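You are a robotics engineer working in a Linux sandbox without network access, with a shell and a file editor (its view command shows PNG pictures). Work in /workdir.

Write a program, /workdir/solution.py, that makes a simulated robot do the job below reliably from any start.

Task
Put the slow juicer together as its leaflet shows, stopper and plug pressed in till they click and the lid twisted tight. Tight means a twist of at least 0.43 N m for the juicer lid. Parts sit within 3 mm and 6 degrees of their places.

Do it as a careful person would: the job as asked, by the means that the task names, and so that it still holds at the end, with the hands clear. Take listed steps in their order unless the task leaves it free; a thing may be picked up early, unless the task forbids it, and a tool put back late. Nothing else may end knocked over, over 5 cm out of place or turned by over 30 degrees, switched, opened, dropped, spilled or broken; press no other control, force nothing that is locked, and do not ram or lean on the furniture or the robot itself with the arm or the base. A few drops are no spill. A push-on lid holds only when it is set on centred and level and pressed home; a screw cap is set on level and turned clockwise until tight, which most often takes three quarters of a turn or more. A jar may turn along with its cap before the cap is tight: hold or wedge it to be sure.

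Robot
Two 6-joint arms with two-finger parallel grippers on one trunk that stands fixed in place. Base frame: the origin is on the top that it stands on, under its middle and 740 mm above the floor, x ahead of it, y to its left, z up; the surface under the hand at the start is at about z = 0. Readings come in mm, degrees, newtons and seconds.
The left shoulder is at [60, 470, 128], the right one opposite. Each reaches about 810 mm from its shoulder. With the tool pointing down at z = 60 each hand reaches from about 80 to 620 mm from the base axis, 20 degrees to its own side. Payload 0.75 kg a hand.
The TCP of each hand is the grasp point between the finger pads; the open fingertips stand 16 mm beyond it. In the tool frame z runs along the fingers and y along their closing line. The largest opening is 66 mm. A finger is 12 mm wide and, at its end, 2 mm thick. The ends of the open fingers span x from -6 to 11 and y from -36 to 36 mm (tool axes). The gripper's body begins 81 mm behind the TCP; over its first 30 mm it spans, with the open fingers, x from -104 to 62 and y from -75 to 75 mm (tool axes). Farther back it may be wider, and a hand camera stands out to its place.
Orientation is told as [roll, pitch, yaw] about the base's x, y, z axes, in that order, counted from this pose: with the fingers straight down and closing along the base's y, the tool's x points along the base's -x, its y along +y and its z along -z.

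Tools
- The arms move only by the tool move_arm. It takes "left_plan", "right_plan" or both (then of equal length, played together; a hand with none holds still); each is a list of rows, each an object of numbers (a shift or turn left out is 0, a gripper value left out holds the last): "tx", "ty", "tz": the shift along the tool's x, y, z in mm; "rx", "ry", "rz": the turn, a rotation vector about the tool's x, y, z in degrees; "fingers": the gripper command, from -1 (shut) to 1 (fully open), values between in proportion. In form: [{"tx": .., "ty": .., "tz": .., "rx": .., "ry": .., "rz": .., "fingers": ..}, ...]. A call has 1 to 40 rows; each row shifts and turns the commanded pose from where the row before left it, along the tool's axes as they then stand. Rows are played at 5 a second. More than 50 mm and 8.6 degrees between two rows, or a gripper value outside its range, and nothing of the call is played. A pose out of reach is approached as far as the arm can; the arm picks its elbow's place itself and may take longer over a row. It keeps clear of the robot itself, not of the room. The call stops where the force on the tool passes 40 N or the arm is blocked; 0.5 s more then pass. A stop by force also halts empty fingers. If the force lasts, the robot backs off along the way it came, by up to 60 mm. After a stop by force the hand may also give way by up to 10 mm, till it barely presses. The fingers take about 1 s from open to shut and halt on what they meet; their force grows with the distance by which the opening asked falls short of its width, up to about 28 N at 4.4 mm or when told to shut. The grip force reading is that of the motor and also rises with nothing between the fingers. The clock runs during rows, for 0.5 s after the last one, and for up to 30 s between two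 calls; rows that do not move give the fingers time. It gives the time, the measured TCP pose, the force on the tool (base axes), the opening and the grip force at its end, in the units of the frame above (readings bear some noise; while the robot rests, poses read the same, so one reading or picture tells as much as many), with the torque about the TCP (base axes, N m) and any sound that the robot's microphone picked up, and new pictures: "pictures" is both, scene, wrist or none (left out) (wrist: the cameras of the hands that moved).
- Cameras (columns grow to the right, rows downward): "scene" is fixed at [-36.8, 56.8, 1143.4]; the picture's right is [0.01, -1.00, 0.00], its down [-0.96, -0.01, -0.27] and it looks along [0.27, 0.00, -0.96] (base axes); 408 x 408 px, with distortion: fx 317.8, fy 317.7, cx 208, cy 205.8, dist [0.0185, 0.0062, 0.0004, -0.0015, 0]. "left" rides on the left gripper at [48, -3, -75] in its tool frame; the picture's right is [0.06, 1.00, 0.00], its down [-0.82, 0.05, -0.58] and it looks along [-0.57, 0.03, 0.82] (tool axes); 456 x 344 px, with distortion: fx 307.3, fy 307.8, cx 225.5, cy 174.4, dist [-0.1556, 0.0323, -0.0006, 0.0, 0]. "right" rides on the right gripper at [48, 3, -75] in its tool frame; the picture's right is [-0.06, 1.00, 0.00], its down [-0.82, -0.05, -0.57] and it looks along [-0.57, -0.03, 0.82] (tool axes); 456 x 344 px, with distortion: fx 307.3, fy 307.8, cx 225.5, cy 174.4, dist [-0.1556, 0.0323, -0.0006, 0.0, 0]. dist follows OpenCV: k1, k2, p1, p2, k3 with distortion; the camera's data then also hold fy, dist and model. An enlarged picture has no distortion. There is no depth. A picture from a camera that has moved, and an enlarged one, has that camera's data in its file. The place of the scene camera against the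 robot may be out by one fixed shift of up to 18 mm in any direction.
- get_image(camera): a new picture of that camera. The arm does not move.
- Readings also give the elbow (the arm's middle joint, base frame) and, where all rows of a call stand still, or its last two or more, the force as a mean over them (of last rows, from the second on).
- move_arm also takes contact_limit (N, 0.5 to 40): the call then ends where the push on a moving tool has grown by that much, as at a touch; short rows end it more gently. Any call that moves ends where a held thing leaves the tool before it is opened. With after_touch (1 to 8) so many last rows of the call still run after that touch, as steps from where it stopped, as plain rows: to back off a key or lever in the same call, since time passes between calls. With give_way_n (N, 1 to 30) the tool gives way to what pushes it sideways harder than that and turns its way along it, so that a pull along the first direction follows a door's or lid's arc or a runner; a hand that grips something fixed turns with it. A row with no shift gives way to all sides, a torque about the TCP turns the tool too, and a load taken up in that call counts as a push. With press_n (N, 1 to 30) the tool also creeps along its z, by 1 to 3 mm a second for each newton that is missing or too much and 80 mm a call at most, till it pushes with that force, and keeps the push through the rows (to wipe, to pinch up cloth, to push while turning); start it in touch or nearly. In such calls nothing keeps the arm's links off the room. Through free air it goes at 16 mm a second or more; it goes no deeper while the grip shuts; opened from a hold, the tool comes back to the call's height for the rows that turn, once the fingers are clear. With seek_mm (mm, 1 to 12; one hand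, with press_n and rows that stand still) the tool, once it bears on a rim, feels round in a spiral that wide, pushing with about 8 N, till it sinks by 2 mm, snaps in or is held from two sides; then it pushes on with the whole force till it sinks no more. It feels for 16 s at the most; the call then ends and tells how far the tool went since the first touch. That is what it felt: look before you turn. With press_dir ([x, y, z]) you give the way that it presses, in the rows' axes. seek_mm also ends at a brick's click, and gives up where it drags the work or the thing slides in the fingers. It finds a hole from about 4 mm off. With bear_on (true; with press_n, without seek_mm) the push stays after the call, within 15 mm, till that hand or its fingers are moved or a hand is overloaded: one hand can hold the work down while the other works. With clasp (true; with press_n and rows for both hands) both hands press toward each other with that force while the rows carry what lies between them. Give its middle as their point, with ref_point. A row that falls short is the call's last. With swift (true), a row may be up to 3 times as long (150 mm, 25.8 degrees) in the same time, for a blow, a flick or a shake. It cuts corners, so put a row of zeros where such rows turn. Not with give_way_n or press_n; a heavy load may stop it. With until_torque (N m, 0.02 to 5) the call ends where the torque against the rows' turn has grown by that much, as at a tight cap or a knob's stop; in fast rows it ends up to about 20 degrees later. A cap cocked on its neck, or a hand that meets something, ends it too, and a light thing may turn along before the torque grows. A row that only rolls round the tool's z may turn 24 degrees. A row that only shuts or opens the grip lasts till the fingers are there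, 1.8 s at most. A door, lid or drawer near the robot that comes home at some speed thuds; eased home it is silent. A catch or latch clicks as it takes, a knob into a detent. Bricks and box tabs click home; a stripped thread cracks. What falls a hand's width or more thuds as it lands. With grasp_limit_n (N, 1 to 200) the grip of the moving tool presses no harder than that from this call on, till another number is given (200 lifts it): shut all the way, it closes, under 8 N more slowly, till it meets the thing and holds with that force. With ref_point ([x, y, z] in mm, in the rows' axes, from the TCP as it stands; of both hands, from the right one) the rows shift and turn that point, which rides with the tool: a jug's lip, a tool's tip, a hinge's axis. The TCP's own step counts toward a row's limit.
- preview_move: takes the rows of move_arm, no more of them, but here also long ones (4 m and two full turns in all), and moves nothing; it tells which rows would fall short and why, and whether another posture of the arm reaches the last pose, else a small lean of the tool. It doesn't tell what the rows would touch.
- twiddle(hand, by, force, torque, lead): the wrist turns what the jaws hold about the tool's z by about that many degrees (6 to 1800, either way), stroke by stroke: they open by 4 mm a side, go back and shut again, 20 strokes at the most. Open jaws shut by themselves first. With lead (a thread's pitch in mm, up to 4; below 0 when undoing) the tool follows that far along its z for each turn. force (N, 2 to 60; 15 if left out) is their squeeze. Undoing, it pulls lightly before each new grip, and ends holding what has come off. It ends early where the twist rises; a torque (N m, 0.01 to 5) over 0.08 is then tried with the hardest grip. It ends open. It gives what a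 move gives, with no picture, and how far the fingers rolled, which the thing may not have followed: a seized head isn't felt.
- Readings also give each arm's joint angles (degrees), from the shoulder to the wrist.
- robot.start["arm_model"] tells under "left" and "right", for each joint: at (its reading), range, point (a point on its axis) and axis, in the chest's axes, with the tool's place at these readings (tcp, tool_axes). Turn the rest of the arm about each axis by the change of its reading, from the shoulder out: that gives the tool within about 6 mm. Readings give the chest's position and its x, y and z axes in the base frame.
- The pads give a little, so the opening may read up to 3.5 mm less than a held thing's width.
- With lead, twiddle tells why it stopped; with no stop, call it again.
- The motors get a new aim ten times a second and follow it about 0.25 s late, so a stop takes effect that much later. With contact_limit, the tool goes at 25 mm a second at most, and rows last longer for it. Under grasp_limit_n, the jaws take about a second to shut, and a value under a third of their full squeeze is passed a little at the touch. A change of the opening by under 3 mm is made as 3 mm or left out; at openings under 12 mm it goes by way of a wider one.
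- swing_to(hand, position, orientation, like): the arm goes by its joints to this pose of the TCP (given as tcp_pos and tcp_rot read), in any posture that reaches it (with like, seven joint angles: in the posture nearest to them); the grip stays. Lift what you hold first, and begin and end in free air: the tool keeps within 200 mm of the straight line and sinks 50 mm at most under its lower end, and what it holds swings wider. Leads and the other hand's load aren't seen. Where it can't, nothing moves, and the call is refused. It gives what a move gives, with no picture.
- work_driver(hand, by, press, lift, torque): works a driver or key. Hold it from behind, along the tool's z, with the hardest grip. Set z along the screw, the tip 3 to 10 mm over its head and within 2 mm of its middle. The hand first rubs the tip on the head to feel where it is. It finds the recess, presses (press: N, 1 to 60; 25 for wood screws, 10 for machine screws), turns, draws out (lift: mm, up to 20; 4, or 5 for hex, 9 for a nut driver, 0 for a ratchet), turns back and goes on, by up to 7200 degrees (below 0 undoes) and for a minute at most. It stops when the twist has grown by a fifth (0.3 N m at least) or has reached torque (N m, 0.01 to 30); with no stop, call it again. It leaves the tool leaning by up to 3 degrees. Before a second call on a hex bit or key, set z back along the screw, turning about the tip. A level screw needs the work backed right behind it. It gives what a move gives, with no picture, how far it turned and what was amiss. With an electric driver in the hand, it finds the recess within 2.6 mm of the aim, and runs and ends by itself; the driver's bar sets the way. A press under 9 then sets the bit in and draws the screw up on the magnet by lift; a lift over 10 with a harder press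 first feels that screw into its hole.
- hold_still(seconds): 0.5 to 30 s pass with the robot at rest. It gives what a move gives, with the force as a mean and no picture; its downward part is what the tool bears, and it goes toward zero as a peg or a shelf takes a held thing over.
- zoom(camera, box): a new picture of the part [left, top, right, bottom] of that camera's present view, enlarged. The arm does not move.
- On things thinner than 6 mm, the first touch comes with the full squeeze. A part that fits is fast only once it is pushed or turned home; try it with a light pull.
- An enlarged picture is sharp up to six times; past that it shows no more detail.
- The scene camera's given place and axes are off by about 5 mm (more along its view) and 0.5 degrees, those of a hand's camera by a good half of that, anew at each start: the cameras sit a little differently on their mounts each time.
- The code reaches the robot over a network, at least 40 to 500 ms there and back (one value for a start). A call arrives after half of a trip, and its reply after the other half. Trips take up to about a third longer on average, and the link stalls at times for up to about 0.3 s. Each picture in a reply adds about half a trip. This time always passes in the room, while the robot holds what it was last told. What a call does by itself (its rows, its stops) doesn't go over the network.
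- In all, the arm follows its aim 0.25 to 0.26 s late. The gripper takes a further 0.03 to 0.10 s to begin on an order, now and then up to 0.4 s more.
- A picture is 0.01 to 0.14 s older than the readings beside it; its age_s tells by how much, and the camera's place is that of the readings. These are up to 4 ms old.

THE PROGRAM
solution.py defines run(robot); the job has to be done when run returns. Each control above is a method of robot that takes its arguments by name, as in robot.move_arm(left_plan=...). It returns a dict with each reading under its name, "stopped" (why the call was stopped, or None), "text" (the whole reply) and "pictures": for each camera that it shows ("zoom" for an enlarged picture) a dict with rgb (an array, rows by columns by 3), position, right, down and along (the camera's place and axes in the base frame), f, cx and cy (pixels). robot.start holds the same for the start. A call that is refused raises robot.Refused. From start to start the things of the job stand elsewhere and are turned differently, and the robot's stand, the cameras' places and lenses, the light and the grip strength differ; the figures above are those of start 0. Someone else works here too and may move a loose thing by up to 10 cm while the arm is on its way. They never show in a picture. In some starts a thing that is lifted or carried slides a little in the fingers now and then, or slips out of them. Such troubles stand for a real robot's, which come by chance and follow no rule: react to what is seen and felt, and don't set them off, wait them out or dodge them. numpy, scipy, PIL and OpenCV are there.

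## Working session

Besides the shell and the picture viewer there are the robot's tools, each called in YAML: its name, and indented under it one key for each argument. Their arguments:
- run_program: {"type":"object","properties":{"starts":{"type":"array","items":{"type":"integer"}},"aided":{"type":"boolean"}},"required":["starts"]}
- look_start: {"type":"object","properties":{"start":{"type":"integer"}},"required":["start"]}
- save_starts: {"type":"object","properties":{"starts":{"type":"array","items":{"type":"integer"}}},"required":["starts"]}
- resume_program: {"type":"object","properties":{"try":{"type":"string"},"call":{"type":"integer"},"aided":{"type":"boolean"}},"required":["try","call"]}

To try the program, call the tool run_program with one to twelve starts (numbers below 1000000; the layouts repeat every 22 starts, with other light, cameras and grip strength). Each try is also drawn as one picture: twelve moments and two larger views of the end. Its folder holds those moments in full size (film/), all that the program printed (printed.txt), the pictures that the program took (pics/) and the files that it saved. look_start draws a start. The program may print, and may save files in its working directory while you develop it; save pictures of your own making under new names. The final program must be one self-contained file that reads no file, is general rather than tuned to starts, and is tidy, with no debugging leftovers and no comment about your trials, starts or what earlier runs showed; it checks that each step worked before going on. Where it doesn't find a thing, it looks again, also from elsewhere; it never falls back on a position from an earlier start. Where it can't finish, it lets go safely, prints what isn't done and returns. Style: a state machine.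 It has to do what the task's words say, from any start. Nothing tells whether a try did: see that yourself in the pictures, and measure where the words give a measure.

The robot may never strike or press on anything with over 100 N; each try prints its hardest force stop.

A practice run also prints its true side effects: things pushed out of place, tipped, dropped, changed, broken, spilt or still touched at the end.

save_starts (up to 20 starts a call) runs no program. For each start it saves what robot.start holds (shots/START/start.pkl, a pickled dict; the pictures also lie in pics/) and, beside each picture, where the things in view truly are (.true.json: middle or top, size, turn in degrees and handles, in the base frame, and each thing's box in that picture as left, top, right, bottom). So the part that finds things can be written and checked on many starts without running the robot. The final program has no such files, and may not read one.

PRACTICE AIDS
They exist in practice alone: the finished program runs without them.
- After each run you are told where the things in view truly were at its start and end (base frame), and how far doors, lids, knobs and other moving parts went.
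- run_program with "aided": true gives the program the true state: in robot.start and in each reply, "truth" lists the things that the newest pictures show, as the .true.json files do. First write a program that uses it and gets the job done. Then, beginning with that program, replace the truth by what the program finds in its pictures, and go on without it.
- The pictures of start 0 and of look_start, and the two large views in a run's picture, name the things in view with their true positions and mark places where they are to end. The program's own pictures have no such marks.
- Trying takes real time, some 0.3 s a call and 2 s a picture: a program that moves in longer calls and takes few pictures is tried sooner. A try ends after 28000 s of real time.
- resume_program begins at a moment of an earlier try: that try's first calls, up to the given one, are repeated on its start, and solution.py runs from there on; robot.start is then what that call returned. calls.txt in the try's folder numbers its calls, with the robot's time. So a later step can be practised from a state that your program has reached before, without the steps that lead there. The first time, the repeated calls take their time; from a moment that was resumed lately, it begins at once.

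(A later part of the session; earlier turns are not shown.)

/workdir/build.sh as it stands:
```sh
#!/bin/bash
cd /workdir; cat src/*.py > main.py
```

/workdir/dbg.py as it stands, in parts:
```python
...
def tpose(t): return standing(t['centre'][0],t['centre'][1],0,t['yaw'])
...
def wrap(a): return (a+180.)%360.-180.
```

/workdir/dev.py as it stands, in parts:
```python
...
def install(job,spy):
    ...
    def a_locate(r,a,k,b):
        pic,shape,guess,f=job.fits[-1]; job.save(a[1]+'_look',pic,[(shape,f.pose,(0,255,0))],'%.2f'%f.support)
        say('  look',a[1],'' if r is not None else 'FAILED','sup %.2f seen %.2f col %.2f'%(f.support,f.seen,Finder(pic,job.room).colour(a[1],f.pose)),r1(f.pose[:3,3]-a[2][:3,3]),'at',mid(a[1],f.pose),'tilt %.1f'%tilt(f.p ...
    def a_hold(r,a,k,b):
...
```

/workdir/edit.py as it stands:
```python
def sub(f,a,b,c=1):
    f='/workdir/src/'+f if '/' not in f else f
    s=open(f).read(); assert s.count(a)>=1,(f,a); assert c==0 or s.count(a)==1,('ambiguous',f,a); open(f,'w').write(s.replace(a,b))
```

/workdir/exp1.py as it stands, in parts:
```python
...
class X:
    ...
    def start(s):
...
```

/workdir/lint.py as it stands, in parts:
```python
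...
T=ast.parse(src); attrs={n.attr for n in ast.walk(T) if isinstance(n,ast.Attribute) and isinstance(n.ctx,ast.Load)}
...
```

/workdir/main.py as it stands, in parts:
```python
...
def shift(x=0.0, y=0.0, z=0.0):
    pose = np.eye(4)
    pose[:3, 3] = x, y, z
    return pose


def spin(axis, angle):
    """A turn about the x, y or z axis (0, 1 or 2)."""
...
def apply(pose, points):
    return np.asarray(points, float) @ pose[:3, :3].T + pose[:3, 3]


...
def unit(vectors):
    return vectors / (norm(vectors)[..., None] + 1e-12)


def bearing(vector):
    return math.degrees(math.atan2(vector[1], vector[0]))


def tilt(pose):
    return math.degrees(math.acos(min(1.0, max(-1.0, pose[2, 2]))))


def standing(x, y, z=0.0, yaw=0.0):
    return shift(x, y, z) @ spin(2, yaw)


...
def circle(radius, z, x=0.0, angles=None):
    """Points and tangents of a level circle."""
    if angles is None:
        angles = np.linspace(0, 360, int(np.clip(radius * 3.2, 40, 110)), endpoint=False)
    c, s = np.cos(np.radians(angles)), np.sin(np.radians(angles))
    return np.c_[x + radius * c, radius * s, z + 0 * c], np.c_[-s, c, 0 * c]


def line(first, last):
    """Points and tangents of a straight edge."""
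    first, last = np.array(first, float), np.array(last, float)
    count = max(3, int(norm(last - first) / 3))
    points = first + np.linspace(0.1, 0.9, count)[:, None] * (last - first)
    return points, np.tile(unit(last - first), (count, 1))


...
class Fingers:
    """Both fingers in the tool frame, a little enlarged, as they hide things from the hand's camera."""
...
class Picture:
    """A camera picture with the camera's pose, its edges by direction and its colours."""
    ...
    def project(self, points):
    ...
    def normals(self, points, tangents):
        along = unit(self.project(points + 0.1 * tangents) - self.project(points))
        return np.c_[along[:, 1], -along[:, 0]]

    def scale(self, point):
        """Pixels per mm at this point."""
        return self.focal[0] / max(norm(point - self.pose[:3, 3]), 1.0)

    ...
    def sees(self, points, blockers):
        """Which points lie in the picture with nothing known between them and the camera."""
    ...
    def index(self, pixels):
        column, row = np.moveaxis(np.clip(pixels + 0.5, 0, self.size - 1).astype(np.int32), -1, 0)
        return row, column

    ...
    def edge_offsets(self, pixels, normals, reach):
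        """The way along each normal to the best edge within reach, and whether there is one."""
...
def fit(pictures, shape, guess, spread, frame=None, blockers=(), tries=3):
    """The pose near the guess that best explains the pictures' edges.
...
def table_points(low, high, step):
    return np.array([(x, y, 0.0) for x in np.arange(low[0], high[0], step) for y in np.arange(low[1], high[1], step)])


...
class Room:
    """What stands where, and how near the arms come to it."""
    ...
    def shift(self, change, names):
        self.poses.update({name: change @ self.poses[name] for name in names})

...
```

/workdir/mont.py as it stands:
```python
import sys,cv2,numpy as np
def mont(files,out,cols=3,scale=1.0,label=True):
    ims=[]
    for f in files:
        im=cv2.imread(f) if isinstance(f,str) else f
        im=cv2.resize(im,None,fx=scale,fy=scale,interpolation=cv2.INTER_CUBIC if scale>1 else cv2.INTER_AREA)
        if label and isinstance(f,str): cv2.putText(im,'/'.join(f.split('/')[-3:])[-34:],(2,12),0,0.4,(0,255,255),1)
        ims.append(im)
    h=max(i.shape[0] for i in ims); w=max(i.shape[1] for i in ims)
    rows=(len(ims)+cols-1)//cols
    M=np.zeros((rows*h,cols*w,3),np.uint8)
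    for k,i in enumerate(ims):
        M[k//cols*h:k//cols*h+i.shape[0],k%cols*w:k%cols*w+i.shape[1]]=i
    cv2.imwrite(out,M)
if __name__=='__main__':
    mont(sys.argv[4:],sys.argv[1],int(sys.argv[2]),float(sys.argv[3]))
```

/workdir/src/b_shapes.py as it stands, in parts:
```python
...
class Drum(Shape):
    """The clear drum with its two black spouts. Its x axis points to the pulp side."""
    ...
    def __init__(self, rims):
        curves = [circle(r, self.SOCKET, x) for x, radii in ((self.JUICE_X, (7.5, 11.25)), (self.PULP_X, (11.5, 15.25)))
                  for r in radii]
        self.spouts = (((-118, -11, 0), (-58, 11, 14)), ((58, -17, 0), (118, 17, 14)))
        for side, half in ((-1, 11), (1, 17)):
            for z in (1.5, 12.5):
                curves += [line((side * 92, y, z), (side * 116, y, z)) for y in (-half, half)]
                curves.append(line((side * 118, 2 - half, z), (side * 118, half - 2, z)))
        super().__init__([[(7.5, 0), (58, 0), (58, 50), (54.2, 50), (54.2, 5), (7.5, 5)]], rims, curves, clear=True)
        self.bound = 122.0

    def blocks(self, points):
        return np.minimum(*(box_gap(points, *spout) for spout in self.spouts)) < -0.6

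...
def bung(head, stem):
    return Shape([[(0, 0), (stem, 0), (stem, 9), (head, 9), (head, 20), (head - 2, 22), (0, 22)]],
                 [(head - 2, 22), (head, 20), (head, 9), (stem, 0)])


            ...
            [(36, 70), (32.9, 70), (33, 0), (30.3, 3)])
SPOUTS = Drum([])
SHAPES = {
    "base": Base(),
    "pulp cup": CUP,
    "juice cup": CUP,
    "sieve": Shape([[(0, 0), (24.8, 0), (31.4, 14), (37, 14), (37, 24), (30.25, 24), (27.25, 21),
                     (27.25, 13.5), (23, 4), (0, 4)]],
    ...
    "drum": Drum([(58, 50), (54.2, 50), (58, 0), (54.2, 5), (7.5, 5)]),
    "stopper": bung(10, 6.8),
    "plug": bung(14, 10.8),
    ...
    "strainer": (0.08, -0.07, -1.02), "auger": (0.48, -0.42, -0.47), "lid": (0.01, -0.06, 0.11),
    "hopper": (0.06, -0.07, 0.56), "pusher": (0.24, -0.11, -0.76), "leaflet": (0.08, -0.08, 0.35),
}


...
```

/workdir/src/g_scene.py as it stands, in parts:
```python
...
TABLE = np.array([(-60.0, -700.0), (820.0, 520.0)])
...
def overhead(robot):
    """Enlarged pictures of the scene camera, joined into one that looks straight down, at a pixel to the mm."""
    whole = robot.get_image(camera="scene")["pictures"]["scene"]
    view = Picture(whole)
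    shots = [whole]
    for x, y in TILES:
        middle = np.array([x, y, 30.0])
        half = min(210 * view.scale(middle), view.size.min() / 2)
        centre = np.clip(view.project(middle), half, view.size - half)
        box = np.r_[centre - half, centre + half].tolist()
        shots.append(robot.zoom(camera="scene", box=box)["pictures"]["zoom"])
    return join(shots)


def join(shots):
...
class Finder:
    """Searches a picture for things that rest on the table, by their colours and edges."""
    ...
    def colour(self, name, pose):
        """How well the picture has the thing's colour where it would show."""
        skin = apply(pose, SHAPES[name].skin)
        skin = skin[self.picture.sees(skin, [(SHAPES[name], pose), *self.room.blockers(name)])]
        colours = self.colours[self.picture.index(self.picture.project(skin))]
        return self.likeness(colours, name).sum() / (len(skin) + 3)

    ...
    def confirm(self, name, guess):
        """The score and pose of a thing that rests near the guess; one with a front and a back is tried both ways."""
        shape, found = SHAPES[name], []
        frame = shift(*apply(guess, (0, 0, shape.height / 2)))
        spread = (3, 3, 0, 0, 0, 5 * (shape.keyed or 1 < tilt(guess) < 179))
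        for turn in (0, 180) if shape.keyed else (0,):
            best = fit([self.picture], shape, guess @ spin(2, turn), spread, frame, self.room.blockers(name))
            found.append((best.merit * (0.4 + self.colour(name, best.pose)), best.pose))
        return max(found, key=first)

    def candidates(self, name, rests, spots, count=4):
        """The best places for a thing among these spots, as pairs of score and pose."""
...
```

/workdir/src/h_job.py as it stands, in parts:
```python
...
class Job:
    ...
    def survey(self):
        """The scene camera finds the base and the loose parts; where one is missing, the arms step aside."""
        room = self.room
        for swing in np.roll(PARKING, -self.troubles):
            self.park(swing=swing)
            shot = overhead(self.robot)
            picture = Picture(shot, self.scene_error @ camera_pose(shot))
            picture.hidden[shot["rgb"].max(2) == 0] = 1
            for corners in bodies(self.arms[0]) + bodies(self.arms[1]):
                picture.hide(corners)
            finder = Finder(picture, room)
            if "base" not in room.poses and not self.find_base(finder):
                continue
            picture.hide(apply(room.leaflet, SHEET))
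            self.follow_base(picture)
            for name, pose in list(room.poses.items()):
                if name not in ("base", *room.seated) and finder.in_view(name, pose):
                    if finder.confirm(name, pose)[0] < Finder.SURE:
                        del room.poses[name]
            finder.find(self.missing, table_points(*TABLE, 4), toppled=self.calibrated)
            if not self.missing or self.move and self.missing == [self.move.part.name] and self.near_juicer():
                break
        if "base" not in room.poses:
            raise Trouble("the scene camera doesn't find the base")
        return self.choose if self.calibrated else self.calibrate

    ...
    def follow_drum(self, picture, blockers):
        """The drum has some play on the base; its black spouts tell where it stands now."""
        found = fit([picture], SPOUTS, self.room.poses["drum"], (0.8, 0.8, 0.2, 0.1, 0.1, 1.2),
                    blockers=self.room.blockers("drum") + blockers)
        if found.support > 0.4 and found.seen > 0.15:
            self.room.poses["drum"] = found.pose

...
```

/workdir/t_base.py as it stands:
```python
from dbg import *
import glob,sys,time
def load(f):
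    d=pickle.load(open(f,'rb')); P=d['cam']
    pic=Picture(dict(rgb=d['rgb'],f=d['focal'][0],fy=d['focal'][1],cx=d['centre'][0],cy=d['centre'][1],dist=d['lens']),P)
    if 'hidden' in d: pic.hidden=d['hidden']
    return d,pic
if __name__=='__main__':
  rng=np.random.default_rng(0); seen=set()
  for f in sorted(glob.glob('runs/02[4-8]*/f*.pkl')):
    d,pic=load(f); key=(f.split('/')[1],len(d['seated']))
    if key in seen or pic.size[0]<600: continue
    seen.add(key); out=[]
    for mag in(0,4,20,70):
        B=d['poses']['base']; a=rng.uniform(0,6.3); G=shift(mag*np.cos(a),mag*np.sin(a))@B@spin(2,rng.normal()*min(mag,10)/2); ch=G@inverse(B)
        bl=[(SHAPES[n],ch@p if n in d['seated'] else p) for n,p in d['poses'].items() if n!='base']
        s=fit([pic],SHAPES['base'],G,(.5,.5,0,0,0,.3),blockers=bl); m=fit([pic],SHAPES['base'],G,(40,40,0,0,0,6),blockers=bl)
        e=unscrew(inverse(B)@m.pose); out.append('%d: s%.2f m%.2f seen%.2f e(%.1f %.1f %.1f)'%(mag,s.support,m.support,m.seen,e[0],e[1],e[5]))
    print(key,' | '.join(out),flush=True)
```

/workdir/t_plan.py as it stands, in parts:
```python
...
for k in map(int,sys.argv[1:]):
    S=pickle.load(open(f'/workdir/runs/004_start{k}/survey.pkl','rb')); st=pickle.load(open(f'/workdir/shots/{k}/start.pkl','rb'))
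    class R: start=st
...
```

```bash
cd /workdir; L=runs/030_start2/log.txt; awk '/^== stopper/{c++} /^== plug/{exit} c>=1' $L | sed -e 's/ seen [0-9.]*//; s/ col [0-9.]*//; s/\.0\]/]/g; s/\.0 / /g' | cut -c1-200 > tmp/x.txt; head -22 tmp/x.txt; echo ...; tail -14 tmp/x.txt; ls runs/030_start2/ | grep -E 'spouts|stopper' | head -12
```

```text
== stopper right lean 20 cost 5.5   call 545 t 852 real 754
  look stopper  sup 1.00 [0.4 0.8 -1.4] at [497.6 -106] z-1.4 tilt 0.2 T[498 -106] z0 tilt 0 yaw 148
  look stopper  sup 1.00 [0.1 -0.1 -0.1] at [497.7 -106.1] z-1.5 tilt 0.1 T[498 -106] z0 tilt 0 yaw 148
   [557] come_down [-1.9 -0 -4] P -5/-0 -5/11 -2/4.3 -1/1.6 -4/-4.0
  hold sup 1.00 k 0.93 n 1 [-0.1 -0.5 -1.1 -0.7 0 0] open 17.6 tilt 0.2 at [497.5 -109.1] z22.5 T[497 -109] z23 tilt 0 yaw 148
  hold sup 0.96 k 0.93 n 1 [-0 -0.1 -0 -0.1 -0.1 0.7] open 17.6 tilt 1.1 at [370.9 4] z162 T[372 4] z163 tilt 1 yaw 119
     spouts sup 0.57 [0 -0.2] yaw 1.5 T[370 -71] z105 tilt 0 yaw -90
   [583] come_down  7.4 foot [1 1.2 7.4] tilt 2.2 [-2.2 -2.2 13.1] 18.4 P -18/3.8 -17/0.2 -14/14.5 -13/13.2 -12/7.3 -9/7.3 -5/7.1 -2/7.3 4/7.4 7/7.4
  hold sup 0.91 k 0.93 n 1 [0.2 0.1 -0.2 0.4 0.3 1.1] open 18.4 tilt 1.8 at [369 6.4] z136.6 T[370 7] z137 tilt 2 yaw 120
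   [594] come_down  7.3 foot [1 1.6 7.3] tilt 1.5 [8.4 8.6 17.2] 18.1 P -3/0.8 -3/0.6 -3/9 -3/7.7 -0/7.1 3/7.2 5/7.2 9/7.3
  hold sup 0.93 k 0.93 n 1 [0.5 -0.1 -1.4 -0.4 -0.1 0.3] open 18.4 tilt 0.9 at [367.3 7.8] z139.4 T[368 8] z138 tilt 1 yaw 121
   [608] come_down  9.2 foot [1.4 0.9 9.2] tilt 1.5 [9.1 11.1 19.2] 18.4 P -0/0.5 -4/9.4 -2/9.1 1/8.8 4/9 6/9.2
  hold sup 0.96 k 0.93 n 1 [-0.3 0.1 0.6 -0.4 -0.8 -0.7] open 18.4 tilt 0.8 at [369.3 6.5] z137.1 T[370 6] z137 tilt 1 yaw 121
   [624] come_down  9.2 foot [1 2.3 9.2] tilt 1.4 [3.9 4.7 18.8] 18.4 P -5/1.3 -5/1 -5/-2.1 -3/9.3 1/9.2 3/9.2 4/9.1 5/9.1 6/9.2
  hold sup 0.91 k 0.93 n 1 [-0 -0 0.2 0.3 0.7 0.8] open 18.4 tilt 1.8 at [369.7 7.9] z138.2 T[370 8] z138 tilt 2 yaw 121
   [636] come_down  7.7 foot [-0.1 0.8 7.7] tilt 1.5 [12.3 13.2 22.4] 18.4 P -5/0.9 -4/0.5 -4/9.8 -3/7.4 -2/7.4 -1/7.4 3/7.5 4/7.6 7/7.7
  hold sup 0.96 k 0.93 n 1 [0.1 -0 -0.3 -0.1 -0.6 0.2] open 18.4 tilt 0.3 at [365.9 6.8] z136.4 T[366 7] z136 tilt 1 yaw 122
   [647] come_down  9.1 foot [2.9 1.3 9.1] tilt 1.7 [8.7 9.8 22.7] 18.4 P -1/3.8 -1/-0.2 -1/10.1 0/9.5 0/9.2 3/9.3 6/9.2 8/9.1
  hold sup 0.95 k 0.93 n 1 [-0.1 -0.1 0.1 0.3 0.2 0.7] open 18.4 tilt 1.4 at [370.3 6.4] z140.1 T[371 6] z140 tilt 2 yaw 122
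   [656] come_down  9.1 foot [-0.2 2.8 9.1] tilt 1.3 [10.6 14.4 20.4] 18.4 P -2/2.8 -3/-0.5 -2/9.2 1/9.2 4/9.2 6/9.1
  hold sup 0.96 k 0.93 n 1 [0 -0 -0.1 0.2 -0.2 -0.1] open 18.4 tilt 0.4 at [367.6 8.2] z138.2 T[368 8] z138 tilt 1 yaw 123
   [674] come_down  8.6 foot [0.6 0.6 8.6] tilt 1.6 [6.3 7.9 18.2] 18.1 P -11/2.7 -10/-0 -9/10.9 -8/8.4 -5/8.3 -1/8.5 3/8.5 6/8.6
...
 > survey call 939 t 1314 real 1270
  find True missing [] 
    stopper 0.57 at [506.6 -100.4] z-0 tilt 0 T[507 -100] z0 tilt 0 yaw 154
== stopper right lean 20 cost 6.2   call 948 t 1324 real 1285
  look stopper  sup 0.87 [0.3 1.1 -0.4] at [506.9 -99.3] z-0.4 tilt 0.2 T[507 -100] z0 tilt 0 yaw 154
  look stopper  sup 0.84 [-0.2 1 -0.6] at [506.7 -98.3] z-1 tilt 0.1 T[507 -100] z0 tilt 0 yaw 154
   [963] come_down [-0.1 0.6 -1.3] P -14/-2.7 -10/9 -4/2.1 -2/1.5 -2/1.3 -2/0.9 -3/-1.3
  hold sup 0.73 k 0.93 n 1 [-0.6 0.6 -0.1 0.2 -0.7 0.1] open 17.6 tilt 1.2 at [505.5 -100.9] z26.7 T[506 -102] z29 tilt 1 yaw 154
  hold sup 0.73 k 0.93 n 1 [0.1 -0 -0.3 -0.3 -0 -0.2] open 17.6 tilt 1 at [368.2 4.1] z165.8 T[369 4] z166 tilt 2 yaw 126
     spouts sup 0.54 [0.4 -0.9] yaw 2.5 T[370 -71] z105 tilt 0 yaw -89
   [985] come_down  0.9 foot [0.6 0.4 0.9] tilt 1.8 [13.7 16.9 8.2] 18.1 P -19/7 -19/1.6 -19/1.9 -19/2.2 -18/-1.1 -16/7.4 -15/4.8 -14/1.9 -13/1.6 -9/0.9
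    [986] snap None
   [986] press 10 tips [0.8 0.6 11.3] elbow 64 [10.9 11.3 15.8] 18.4
  look stopper  sup 0.53 [0.9 -0.6 -0.5] at [367.7 6.5] z118.5 tilt 0.6 T[368 6] z119 tilt 0 yaw 125
d048_stopper_look.jpg
d049_stopper_look.jpg
d050_stopper_hold.jpg
d051_stopper_hold.jpg
d052_spouts.jpg
d053_stopper_hold.jpg
d054_stopper_hold.jpg
d055_stopper_hold.jpg
d056_stopper_hold.jpg
d057_stopper_hold.jpg
d058_stopper_hold.jpg
d059_stopper_hold.jpg
```

```bash
cd /workdir/runs/030_start2; ls | grep -E 'drum_(hold|look)' | head -5; python ../../mont.py /workdir/tmp/m.png 2 0.75 $(ls | grep -E 'drum_(hold|look)' | sed -n 2,5p); sed -n 212,222p calls.txt
```

```text
d025_drum_look.jpg
d026_drum_look.jpg
d027_drum_hold.jpg
d028_drum_hold.jpg
d029_drum_hold.jpg
212 430.1 s move_arm
213 431.5 s move_arm
214 433.5 s move_arm
215 433.6 s get_image
216 439.4 s move_arm
217 439.5 s get_image
218 441.2 s move_arm
219 442.4 s move_arm
220 443.6 s move_arm
221 444.8 s move_arm
222 446.0 s move_arm
```

View /workdir/tmp/m.png

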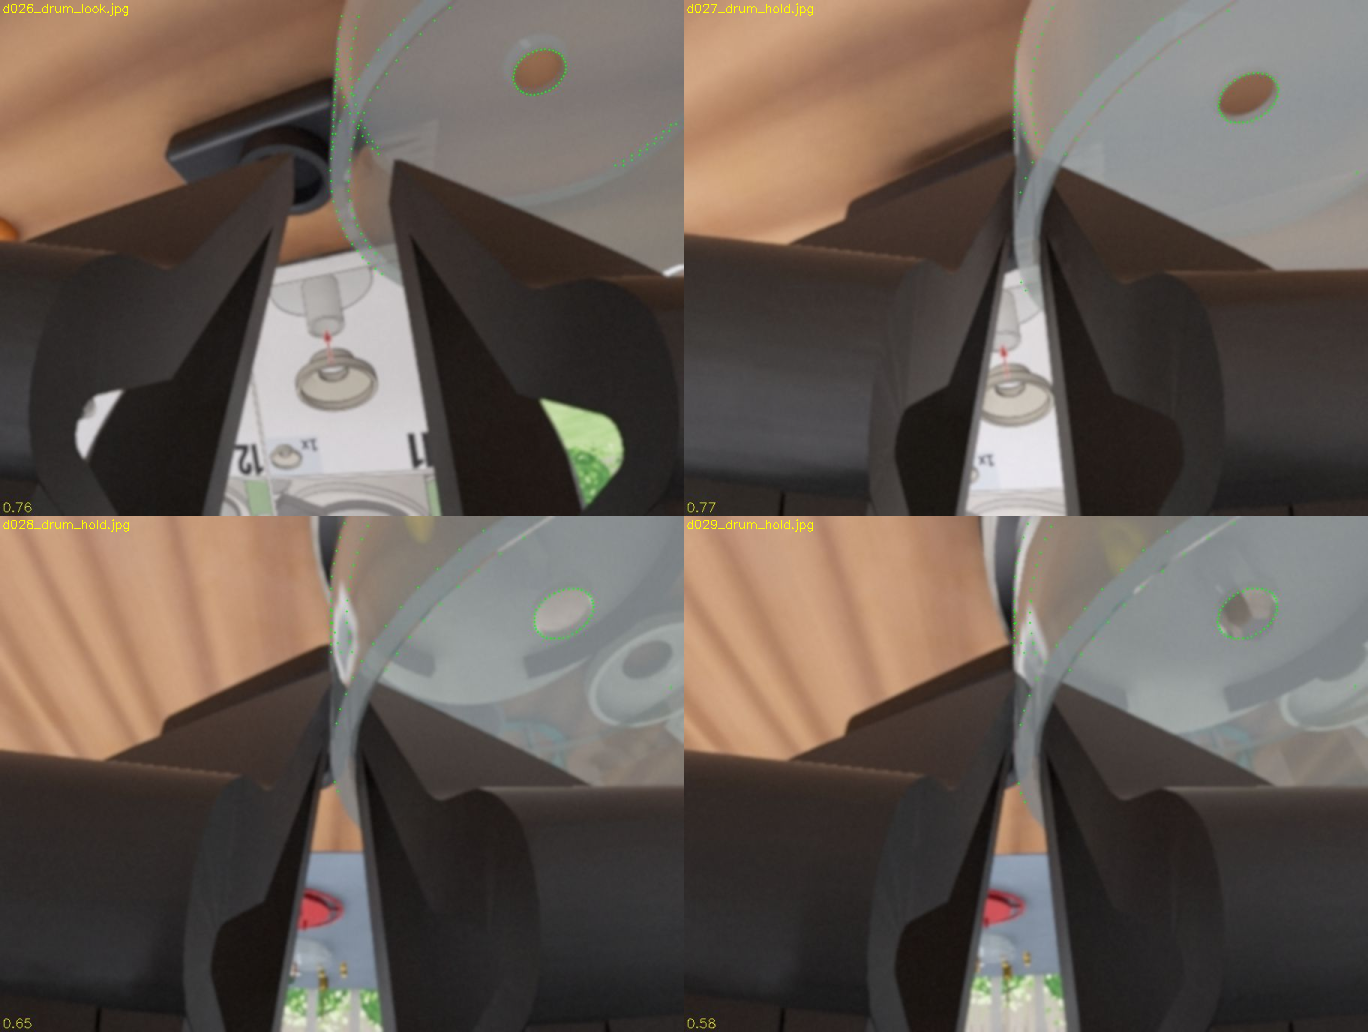

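```bash
cd /workdir/runs/030_start2; ls *find*; ls f*.pkl; python - <<'E'
import cv2
a=[cv2.imread(f)[130:520,130:560] for f in('d001_find.jpg','d002_find.jpg')]
cv2.imwrite('/workdir/tmp/m.png',cv2.resize(cv2.hconcat(a),None,fx=1.6,fy=1.6))
E
sed -n 1,95p /workdir/src/b_shapes.py; cat /workdir/dbg.py
```

```text
d001_find.jpg
d002_find.jpg
d018_find.jpg
d042_find.jpg
d080_find.jpg
f018.pkl
f042.pkl
f080.pkl
# ---------------------------------------------------------------- shapes

def circle(radius, z, x=0.0, angles=None):
    """Points and tangents of a level circle."""
    if angles is None:
        angles = np.linspace(0, 360, int(np.clip(radius * 3.2, 40, 110)), endpoint=False)
    c, s = np.cos(np.radians(angles)), np.sin(np.radians(angles))
    return np.c_[x + radius * c, radius * s, z + 0 * c], np.c_[-s, c, 0 * c]


def line(first, last):
    """Points and tangents of a straight edge."""
    first, last = np.array(first, float), np.array(last, float)
    count = max(3, int(norm(last - first) / 3))
    points = first + np.linspace(0.1, 0.9, count)[:, None] * (last - first)
    return points, np.tile(unit(last - first), (count, 1))


class Shape:
    """A turned part: its sections in (radius, height) and the edges that show in a picture."""

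    GRID = 0.25

    def __init__(self, sections, rims, curves=(), clear=False):
        corners = np.concatenate(sections)
        self.radius, self.height = corners.max(axis=0)
        self.bound = math.hypot(self.radius, self.height / 2)
        self.sections, self.clear = sections, clear
        self.keyed = bool(curves)
        body = np.zeros((int(self.height / self.GRID) + 5, int(self.radius / self.GRID) + 5), np.uint8)
        for section in sections:
            cv2.fillPoly(body, [np.round(np.array(section) / self.GRID + [0, 2]).astype(np.int32)], 1)
        self.body = cv2.erode(body, np.ones((3, 3))) > 0
        self.distance = cv2.distanceTransform(1 - np.pad(body, (0, 160)), cv2.DIST_L2, 5) * self.GRID
        edges = [circle(*rim) for rim in rims] + list(curves)
        self.points, self.tangents = (np.concatenate(column) for column in zip(*edges))
        self.skin = self.spread_over_faces(sections)
        self.sides = [(a, b) for section in sections for a, b in zip(section, section[1:]) if b[1] - a[1] > 8]

    def edges(self, eye):
        """Points and tangents of the rims, and of the outline that the sides have for an eye in the part's frame."""
        edges, towards = [(self.points, self.tangents)], math.atan2(eye[1], eye[0])
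        for (r0, z0), (r1, z1) in self.sides:
            cosine = (r0 + (r1 - r0) * (eye[2] - z0) / (z1 - z0)) / (math.hypot(*eye[:2]) + 1e-6)
            for angle in towards + np.arccos([cosine] * 2) * (1, -1) if abs(cosine) < 0.9 else ():
                c, s = math.cos(angle), math.sin(angle)
                edges.append(line((r0 * c, r0 * s, z0), (r1 * c, r1 * s, z1)))
        return (np.concatenate(column) for column in zip(*edges))

    def rests(self):
        """The poses in which the part can stay on a table: upright first, then on its side or upside down."""
        rows, columns = np.nonzero(self.body)
        middle = np.array([0, np.average(rows - 2, weights=columns) * self.GRID])
        corners = np.concatenate(self.sections).astype(np.float32)
        hull = cv2.convexHull(np.r_[corners, corners * np.float32((-1, 1))])[:, 0].astype(float)
        poses = [np.eye(4)]
        for first, last in zip(hull, np.roll(hull, -1, 0)):
            along = unit(last - first)
            outward = np.array([along[1], -along[0]])
            if (not self.keyed and outward[0] >= 0 and outward[1] > -0.99 and norm(last - first) > 6
                    and (middle - first) @ along > -2 and (last - middle) @ along > -2):
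                poses.append(shift(0, 0, outward @ first) @ spin(1, 90 + bearing(outward)))
        return poses

    @staticmethod
    def spread_over_faces(sections, count=160):
        """Points spread evenly over the surface, where its colour is read."""
        spots = np.concatenate([np.linspace(a, b, 2 + int(2 * math.dist(a, b)))[1:-1]
                                for section in sections
                                for a, b in zip(section, section[1:] + section[:1])])
        area = np.cumsum(spots[:, 0])
        radius, z = spots[np.searchsorted(area, (np.arange(count) + 0.5) / count * area[-1])].T
        angle = 2.39996 * np.arange(count)
        return np.c_[radius * np.cos(angle), radius * np.sin(angle), z]

    def look_up(self, table, points):
        rows, columns = table.shape
        row = np.clip(points[..., 2] / self.GRID + 2.5, 0, rows - 1).astype(int)
        radius = np.hypot(points[..., 0], points[..., 1])
        return table[row, np.minimum(radius / self.GRID + 0.5, columns - 1).astype(int)]

    def blocks(self, points):
        """Which of these points, in the part's frame, stop a line of sight."""
        return self.look_up(self.body, points) & (not self.clear)

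    def gap(self, points, hollow=False):
        """How far these points are from the part's envelope or, where they may enter it, from its walls."""
        gap = cylinder_gap(points, self.radius, 0, self.height)
        return np.maximum(gap, self.look_up(self.distance, points)) if hollow else gap


def cylinder_gap(points, radius, bottom, top):
    side = np.hypot(points[..., 0], points[..., 1]) - radius
    end = np.maximum(points[..., 2] - top, bottom - points[..., 2])
    return np.hypot(np.maximum(side, 0), np.maximum(end, 0)) + np.minimum(np.maximum(side, end), 0)
from main import *
import pickle,glob
from mont import mont
np.set_printoptions(suppress=True,precision=2,linewidth=200)
FULL={'base':'juicer base','pulp cup':'pulp cup','juice cup':'juice cup','sieve':'foam sieve','drum':'juicer drum','stopper':'drip stopper','plug':'pulp plug','seal':'shaft seal','cage':'wiper cage','strainer':'juice strainer','auger':'juicer auger','lid':'juicer lid','hopper':'feed hopper','pusher':'food pusher'}
def tpose(t): return standing(t['centre'][0],t['centre'][1],0,t['yaw'])
def draw(pic,items,blockers=(),k=2,edges=False,text=''):
    im=(255*(pic.rgb[...,::-1]/255.)**.75).astype(np.uint8)
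    if edges: im[pic.edge_distance.min(0)==0]=(255,128,0)
    im=cv2.resize(im,None,fx=k,fy=k)
    for shape,pose,col in items:
        P,_=outline(pic,shape,pose,blockers)
        if len(P):
            for u in pic.project(apply(pose,P)): cv2.circle(im,(int(round((u[0]+.5)*k-.5)),int(round((u[1]+.5)*k-.5))),1,col,-1)
    cv2.putText(im,text,(3,im.shape[0]-6),0,.28*k,(0,255,255),1)
    return im
def wrap(a): return (a+180.)%360.-180.
```

View /workdir/tmp/m.png

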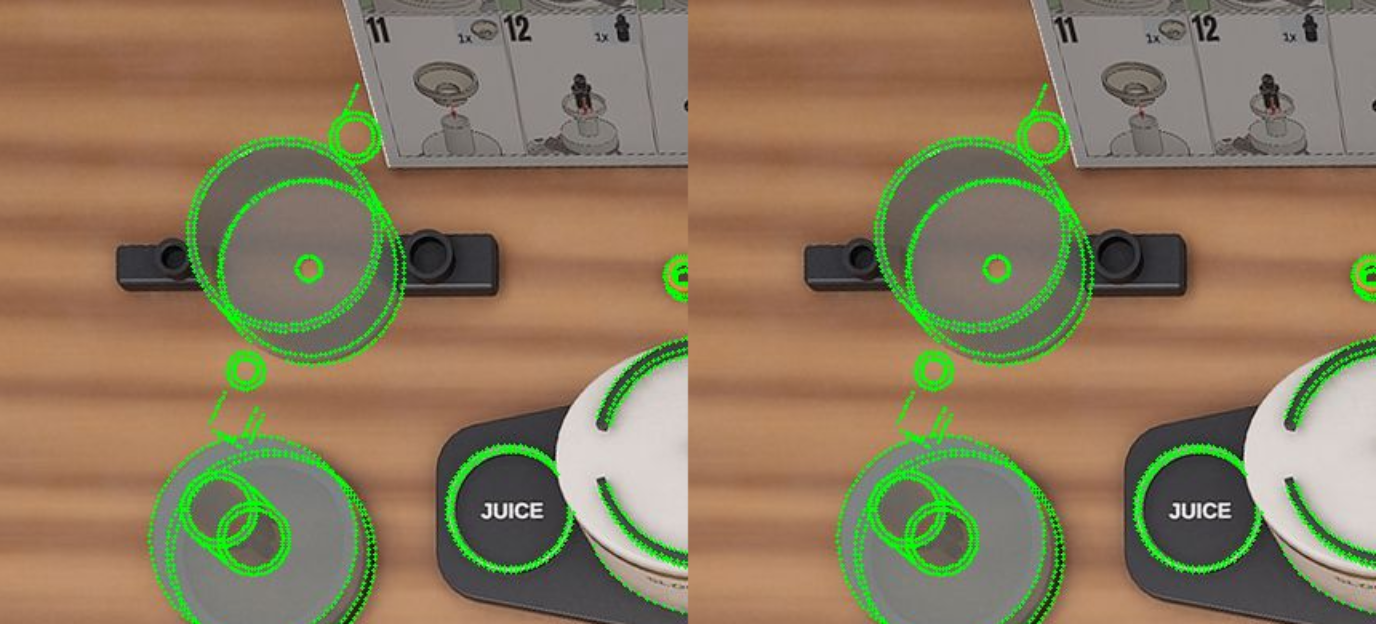

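```bash
cd /workdir; cat t_det.py; python - <<'E'
from edit import sub
sub('b_shapes.py','''        self.bound = 122.0
''','''        self.bound = 122.0
        if not rims:
            self.skin = np.array([(side * x, y, 14.2) for side in (-1, 1) for x in range(66, 116, 6) for y in (-7, 0, 7)])
''')
sub('b_shapes.py','''SPOUTS = Drum([])
''','')
sub('b_shapes.py','''    "stopper": bung(10, 6.8),''','''    "spouts": Drum([]),
    "stopper": bung(10, 6.8),''')
sub('b_shapes.py','''"pusher": (0.24, -0.11, -0.76), "leaflet": (0.08, -0.08, 0.35),
''','''"pusher": (0.24, -0.11, -0.76), "leaflet": (0.08, -0.08, 0.35),
    "spouts": (0.03, 0.0, -0.8),
''')
sub('h_job.py','fit([picture], SPOUTS,','fit([picture], SHAPES["spouts"],')
sub('g_scene.py','''        """The score and pose of a thing that rests near the guess; one with a front and a back is tried both ways."""
        shape, found = SHAPES[name], []
        frame = shift(*apply(guess, (0, 0, shape.height / 2)))
        spread = (3, 3, 0, 0, 0, 5 * (shape.keyed or 1 < tilt(guess) < 179))
        for turn in (0, 180) if shape.keyed else (0,):
            best = fit([self.picture], shape, guess @ spin(2, turn), spread, frame, self.room.blockers(name))
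            found.append((best.merit * (0.4 + self.colour(name, best.pose)), best.pose))
        return max(found, key=first)
''','''        """The score and pose of a thing that rests near the guess."""
        shape = SHAPES[name]
        frame = shift(*apply(guess, (0, 0, shape.height / 2)))
        spread = (3, 3, 0, 0, 0, 5 * (shape.keyed or 1 < tilt(guess) < 179))
        guess = self.turn_drum(guess) if name == "drum" else guess
        found = fit([self.picture], shape, guess, spread, frame, self.room.blockers(name))
        return found.merit * (0.4 + self.colour(name, found.pose)), found.pose

    def turn_drum(self, drum):
        """The drum's pose with the turn at which its black spouts show best, the narrow and the wide one."""
        turns = sorted(range(0, 180, 5), key=lambda turn: -self.colour("spouts", drum @ spin(2, turn)))
        other = next(turn for turn in turns if 20 < abs(turn - turns[0]) < 160)
        fits = [fit([self.picture], SHAPES["spouts"], drum @ spin(2, turn + half), (2.5, 2.5, 0, 0, 0, 4),
                    blockers=self.room.blockers("drum")) for turn in (turns[0], other) for half in (0, 180)]
        return max(fits, key=lambda found: (found.merit + 1) * (1 + self.colour("spouts", found.pose))).pose
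''')
sub('g_scene.py','''[(SHAPES[name], pose), *self.room.blockers(name)])]''','''[(SHAPES[name], pose), *self.room.blockers(name.replace("spouts", "drum"))])]''')
E
./build.sh; python lint.py | tail -3; cat > t_drum.py <<'E'
from t_base import *
rng=np.random.default_rng(1)
def test(tag,pic,room,t):
    F=Finder(pic,room); T=room.poses.get('drum',tpose(t)).copy(); T=standing(*T[:2,3],T[2,3],t['yaw']); out=[]
    sk=apply(T,SHAPES['spouts'].skin); c=np.median(F.colours[pic.index(pic.project(sk))],0)
    for k in range(3):
        t0=time.time(); s,p=F.confirm('drum',shift(*rng.normal(size=2)*2)@T@spin(2,rng.uniform(0,360))); out.append('%.2f/%.1f'%(s,wrap(bearing(p[:,0])-t['yaw'])))
    print(tag,c,'col %.2f'%F.colour('spouts',p),*out,'%.1fs'%(time.time()-t0),flush=True)
for k in range(12):
    S=pickle.load(open(f'runs/004_start{k}/survey.pkl','rb')); st=pickle.load(open(f'shots/{k}/start.pkl','rb'))
    shot=join([st['pictures']['scene']]+list(S['tiles'])); pic=Picture(shot); room=Room(); t=S['truth']['juicer drum']
    r=Finder(pic,room).candidates('drum',[np.eye(4)],table_points(*TABLE,4)); room.poses['drum']=r[0][1]
    test('%d yaw err %.1f'%(k,wrap(bearing(r[0][1][:,0])-t['yaw'])),pic,room,t)
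for f in sorted(glob.glob('runs/03*/f*.pkl')):
    d,pic=load(f); room=Room(); room.poses=d['poses']; room.seated=d['seated']
    if 'drum' in room.poses and 'drum' not in room.seated and pic.size[0]>600: test(f[5:],pic,room,d['truth']['drum'])
E
python t_drum.py
```

```text
from dbg import *
import time,sys
for s in map(int,sys.argv[1:]):
    d=pickle.load(open(f'runs/004_start{s}/survey.pkl','rb')); t0=time.time()
    st=pickle.load(open(f'/workdir/shots/{s}/start.pkl','rb'))
    class R: start=st
    job=Job(R); room=job.room
    pic=Picture(pickle.load(open(f'tmp/mos{s}.pkl','rb'))); F=Finder(pic,room)
    ok=job.find_base(F); B=room.poses['base']; T=tpose(d['truth'][FULL['base']]); C=T@inverse(B); L=room.leaflet
    out='%d off %s dz %.0f yaw %.1f leaflet %s | '%(s,(B-T)[:2,3].round(),job.scene_error[2,3],wrap(bearing(B[:,0])-bearing(T[:,0])),(C@L)[:2,3].round()-d['truth']['juicer leaflet']['centre'][:2] if 'juicer leaflet' in d['truth'] else L[:2,3]); t1=time.time()
    spots=table_points(*TABLE,4); F.find(job.missing,spots,False); t2=time.time(); out+=str(job.missing); F.find(job.missing,spots,True)
    for p in PARTS:
        t=d['truth'].get(FULL[p.name]); P=room.poses.get(p.name)
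        if P is None: out+=' %s MISSING'%p.name; continue
        if t is None: out+=' %s ?%s'%(p.name,P[:2,3].round()); continue
        out+=' %s %.0f/%.0f'%(p.name[:5],norm((C@P)[:2,3]-t['centre'][:2]),100*F.confirm(p.name,P)[0])+('TILT' if tilt(P)>1 else '')
        if p.name=='drum': out+=' y%.0f (%.0f)'%(wrap(bearing(P[:,0])-t['yaw']),100*(lambda b:b.merit*(.4+F.colour('drum',b.pose)))(fit([pic],SHAPES['drum'],P@spin(2,180),(3,3,0,0,0,5),blockers=room.blockers('drum'))))
    print(out,'%.0f+%.0f+%.0fs'%(t1-t0,t2-t1,time.time()-t2),flush=True)
unused globals set()
unused attrs set()
long []
0 yaw err 0.2 [-0.01  0.06 -0.92] col 0.58 0.81/0.2 0.81/0.2 0.81/0.2 0.7s
1 yaw err 0.1 [-0.03  0.1  -0.55] col 0.33 0.73/0.0 0.73/0.1 0.73/0.1 0.7s
2 yaw err 0.4 [ 0.02  0.06 -1.02] col 0.50 0.72/0.4 0.72/0.4 0.72/0.4 0.6s
3 yaw err -0.0 [-0.02  0.11 -0.72] col 0.41 0.79/-0.0 0.79/-0.0 0.79/-0.0 0.7s
4 yaw err -0.1 [-0.01  0.04 -0.56] col 0.49 0.75/-0.1 0.75/-0.1 0.75/-0.1 0.7s
5 yaw err 0.1 [ 0.04 -0.   -0.8 ] col 0.73 0.77/0.1 0.77/0.1 0.77/0.1 0.7s
6 yaw err -0.4 [ 0.06  0.01 -0.94] col 0.69 0.67/-0.4 0.67/-0.4 0.67/-0.4 0.6s
7 yaw err 0.2 [ 0.03  0.01 -0.88] col 0.69 0.82/0.1 0.82/0.2 0.82/0.2 0.6s
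8 yaw err 0.1 [-0.01  0.03 -0.65] col 0.62 0.87/0.1 0.87/0.1 0.87/0.1 0.7s
9 yaw err -1.1 [-0.02  0.07 -0.6 ] col 0.49 0.85/-1.1 0.85/-1.1 0.85/-1.1 0.7s
10 yaw err 0.1 [-0.06  0.07 -0.61] col 0.41 0.79/0.1 0.79/0.1 0.79/0.1 0.6s
11 yaw err -0.7 [ 0.    0.02 -0.49] col 0.58 0.87/-0.7 0.87/-0.8 0.87/-0.7 0.6s
030_start2/f018.pkl [ 0.02  0.06 -1.07] col 0.48 0.71/-0.1 0.71/-0.1 0.71/-0.1 0.7s
030_start2/f042.pkl [ 0.02  0.06 -1.06] col 0.45 0.65/-0.3 0.65/-0.4 0.65/-0.4 0.6s
```

```bash
cd /workdir; python - <<'E'
from edit import sub
sub('b_shapes.py','"spouts": (0.03, 0.0, -0.8)','"spouts": (0.01, 0.05, -0.75)')
sub('h_job.py','''                    if finder.confirm(name, pose)[0] < Finder.SURE:
                        del room.poses[name]
''','''                    score, room.poses[name] = finder.confirm(name, pose)
                    if score < Finder.SURE:
                        del room.poses[name]
''')
E
./build.sh; python mont.py tmp/m.png 3 0.62 $(ls runs/030_start2/*spouts*) $(ls runs/030_start1/*spouts* | head -1) $(ls runs/030_start0/*spouts* | head -1); grep -h -B1 spouts runs/030_start*/log.txt runs/026_start*/log.txt | grep spouts
```

```text
     spouts sup 0.44 seen 0.73 [0.1 0.5] yaw 0.2 T[320.0 -70.0] z105 tilt 0 yaw -89
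     spouts sup 0.69 seen 0.36 [-0.5 1.6] yaw -0.4 T[319.0 -70.0] z105 tilt 0 yaw -91
     spouts sup 0.49 seen 0.63 [-0.4 0.2] yaw -0.7 T[319.0 -70.0] z105 tilt 0 yaw -90
     spouts sup 0.72 seen 0.41 [-0.3 1.3] yaw -0.5 T[319.0 -70.0] z105 tilt 0 yaw -90
     spouts sup 0.57 seen 0.23 [0.0 -0.2] yaw 1.5 T[370.0 -71.0] z105 tilt 0 yaw -90
     spouts sup 0.70 seen 0.19 [-0.2 -0.8] yaw 2.2 T[370.0 -70.0] z105 tilt 0 yaw -89
     spouts sup 0.54 seen 0.36 [0.4 -0.9] yaw 2.5 T[370.0 -71.0] z105 tilt 0 yaw -89
     spouts sup 0.57 seen 0.39 [-0.4 -1.2] yaw 0.8 T[370.0 -72.0] z105 tilt 0 yaw -89
     spouts sup 0.55 seen 0.74 [-0.3 0.5] yaw -0.3 T[320.0 -70.0] z105 tilt 0 yaw -90
     spouts sup 0.72 seen 0.30 [-0.1 1.7] yaw -0.3 T[320.0 -69.0] z105 tilt 0 yaw -90
     spouts sup 0.83 seen 0.20 [0.3 0.8] yaw 0.6 T[289.0 -66.0] z105 tilt 0 yaw -86
     spouts sup 0.89 seen 0.25 [0.3 -0.7] yaw 1.4 T[289.0 -68.0] z105 tilt 0 yaw -86
     spouts sup 0.45 seen 0.71 [-0.6 -0.4] yaw -0.5 T[307.0 -79.0] z105 tilt 0 yaw -95
     spouts sup 0.61 seen 0.41 [-0.1 0.1] yaw -0.1 T[308.0 -78.0] z105 tilt 0 yaw -95
     spouts sup 0.79 seen 0.39 [-0.1 0.1] yaw 0.0 T[348.0 -46.0] z105 tilt 0 yaw -87
     spouts sup 0.75 seen 0.36 [0.6 0.7] yaw -0.1 T[348.0 -45.0] z105 tilt 0 yaw -87
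     spouts sup 1.00 seen 0.18 [0.0 0.4] yaw 0.7 T[320.0 -69.0] z105 tilt 0 yaw -90
     spouts sup 0.70 seen 0.39 [-0.1 0.3] yaw -0.5 T[320.0 -71.0] z105 tilt 0 yaw -90
```

View /workdir/tmp/m.png

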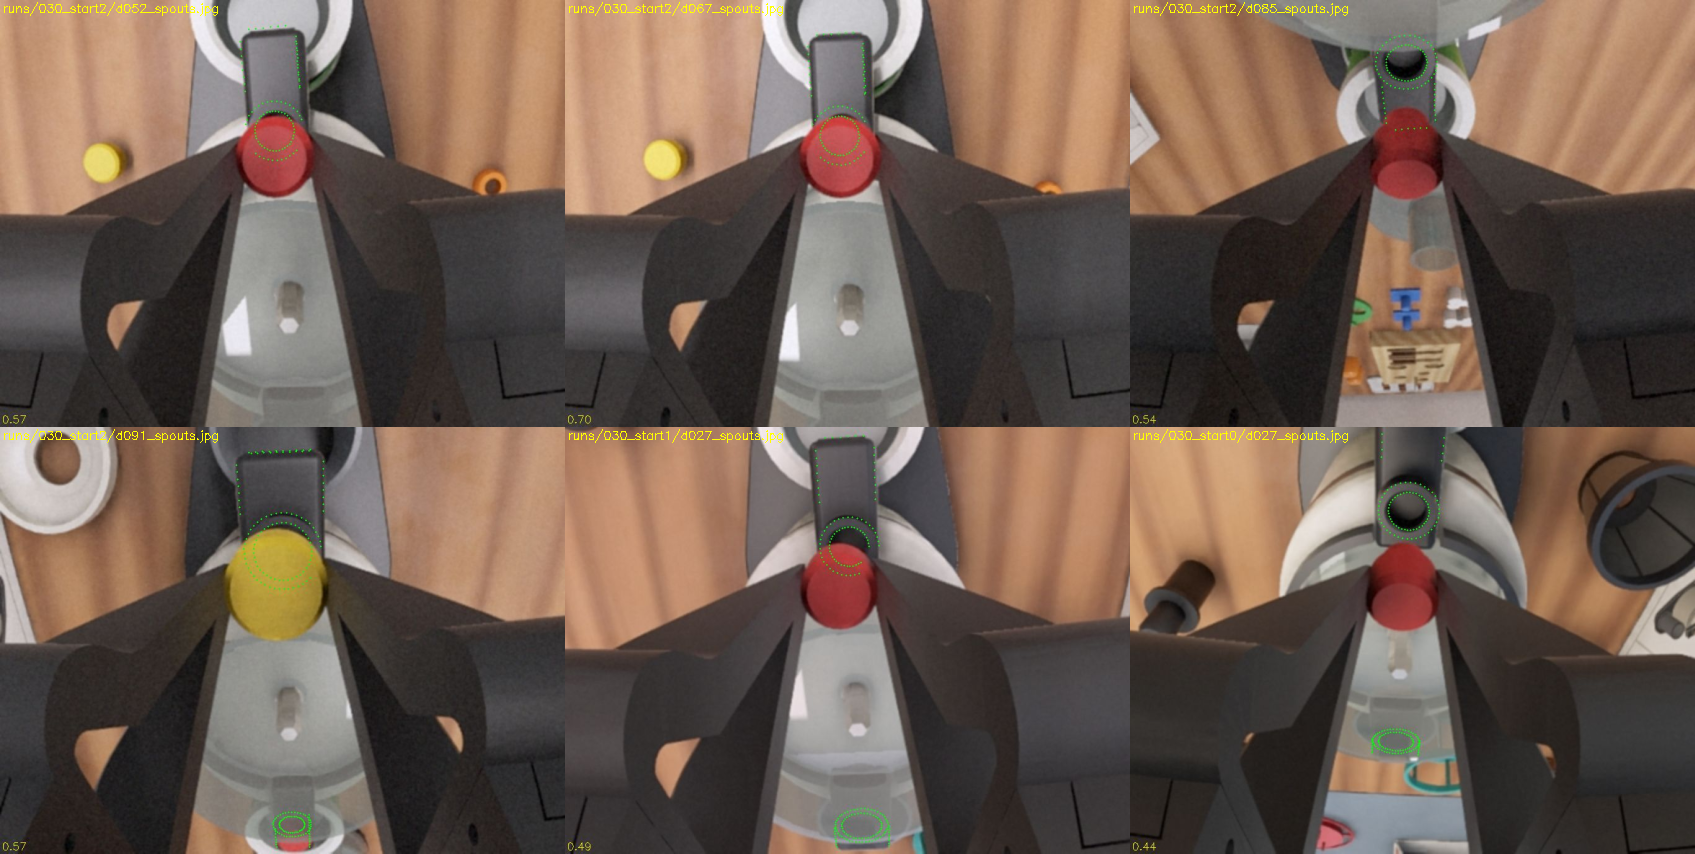

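```bash
cd /workdir; cat > t_sock.py <<'E'
from t_base import *
def pics():
    out=[]
    for f in sorted(glob.glob('runs/0[23][06]_*/p*.pkl')):
        d=pickle.load(open(f,'rb'))
        if d['name'] in BUNGS and d['kind']=='hold' and d['pose'][2,3]>150:
            d,pic=load(f); pic.blockers=[(Fingers(d['fingers'][0]),d['fingers'][1])]; out.append((f,d,pic))
    return out
if __name__=='__main__':
    P=pics(); print(len(P))
    for f,d,pic in P:
        name=d['name']; side=-1 if name=='stopper' else 1; D=d['poses']['drum']; bl=[(SHAPES[name],d['pose'])]
        half=11 if side<0 else 17; x0=-78 if side<0 else 80; r=(7.5,11.25) if side<0 else (11.5,15.25)
        def off(pts,tan,n=None):
            W=apply(D,pts); ok=pic.sees(W,bl)
            if ok.sum()<6: return np.nan
            W=W[ok]; N=pic.normals(W,tan[ok]@D[:3,:3].T); px=pic.project(W); rate=((pic.project(W+n[ok]@D[:3,:3].T)-px)*N).sum(1)
            o,fd=pic.edge_offsets(px,N,2.0*pic.scale(W[0])); return np.median((o/rate)[fd]) if fd.sum()>4 else np.nan
        res=[]
        for s in(-1,1):
            p,t=line((side*94,s*half,7),(side*115,s*half,7)); p=np.linspace(p[0],p[-1],20); t=np.tile(t[0],(20,1)); res.append(off(p,t,np.tile([0,s,0.],(20,1))))
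        p,t=line((side*118,-8,10),(side*118,8,10)); p=np.linspace(p[0],p[-1],20); res.append(off(p,np.tile(t[0],(20,1)),np.tile([side,0,0.],(20,1))))
        for rr in r:
            p,t=circle(rr,22.5,x0); res.append(off(p,t,unit((p-[x0,0,0])*[1,1,0])))
        print(f[5:],name,'half %.1f end %.1f ri %.1f ro %.1f'%(half+(res[0]+res[1])/2,118+res[2],r[0]+res[3],r[1]+res[4]))
E
python t_sock.py 2>/dev/null
```

```text
18
026_start4/p021.pkl stopper half nan end 119.5 ri nan ro 11.3
026_start4/p026.pkl plug half nan end nan ri 10.9 ro 15.4
026_start6/p024.pkl stopper half nan end nan ri 8.3 ro 11.2
026_start6/p029.pkl plug half 16.6 end nan ri 11.6 ro 14.8
026_start7/p021.pkl stopper half nan end nan ri 7.6 ro 11.5
026_start7/p027.pkl plug half 17.8 end 118.0 ri 10.8 ro 14.8
026_start8/p021.pkl stopper half nan end 119.1 ri nan ro 10.2
026_start8/p026.pkl plug half 17.3 end 118.9 ri 11.8 ro 14.9
030_start0/p026.pkl stopper half 11.5 end nan ri 7.9 ro 11.6
030_start0/p032.pkl plug half 17.1 end nan ri 11.3 ro 15.2
030_start1/p026.pkl stopper half 11.5 end 118.1 ri 8.0 ro 11.2
030_start1/p035.pkl plug half 17.9 end nan ri 11.2 ro 14.8
030_start2/p051.pkl stopper half 11.6 end 117.4 ri 7.1 ro 11.6
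030_start2/p066.pkl stopper half 11.5 end 118.1 ri 6.7 ro 11.0
030_start2/p084.pkl stopper half 11.3 end nan ri 7.6 ro 11.1
030_start2/p090.pkl plug half 16.5 end 118.4 ri 11.0 ro 15.0
030_start3/p031.pkl stopper half 10.5 end nan ri 8.2 ro 11.4
030_start3/p037.pkl plug half 18.0 end 118.1 ri 10.2 ro 14.2
```

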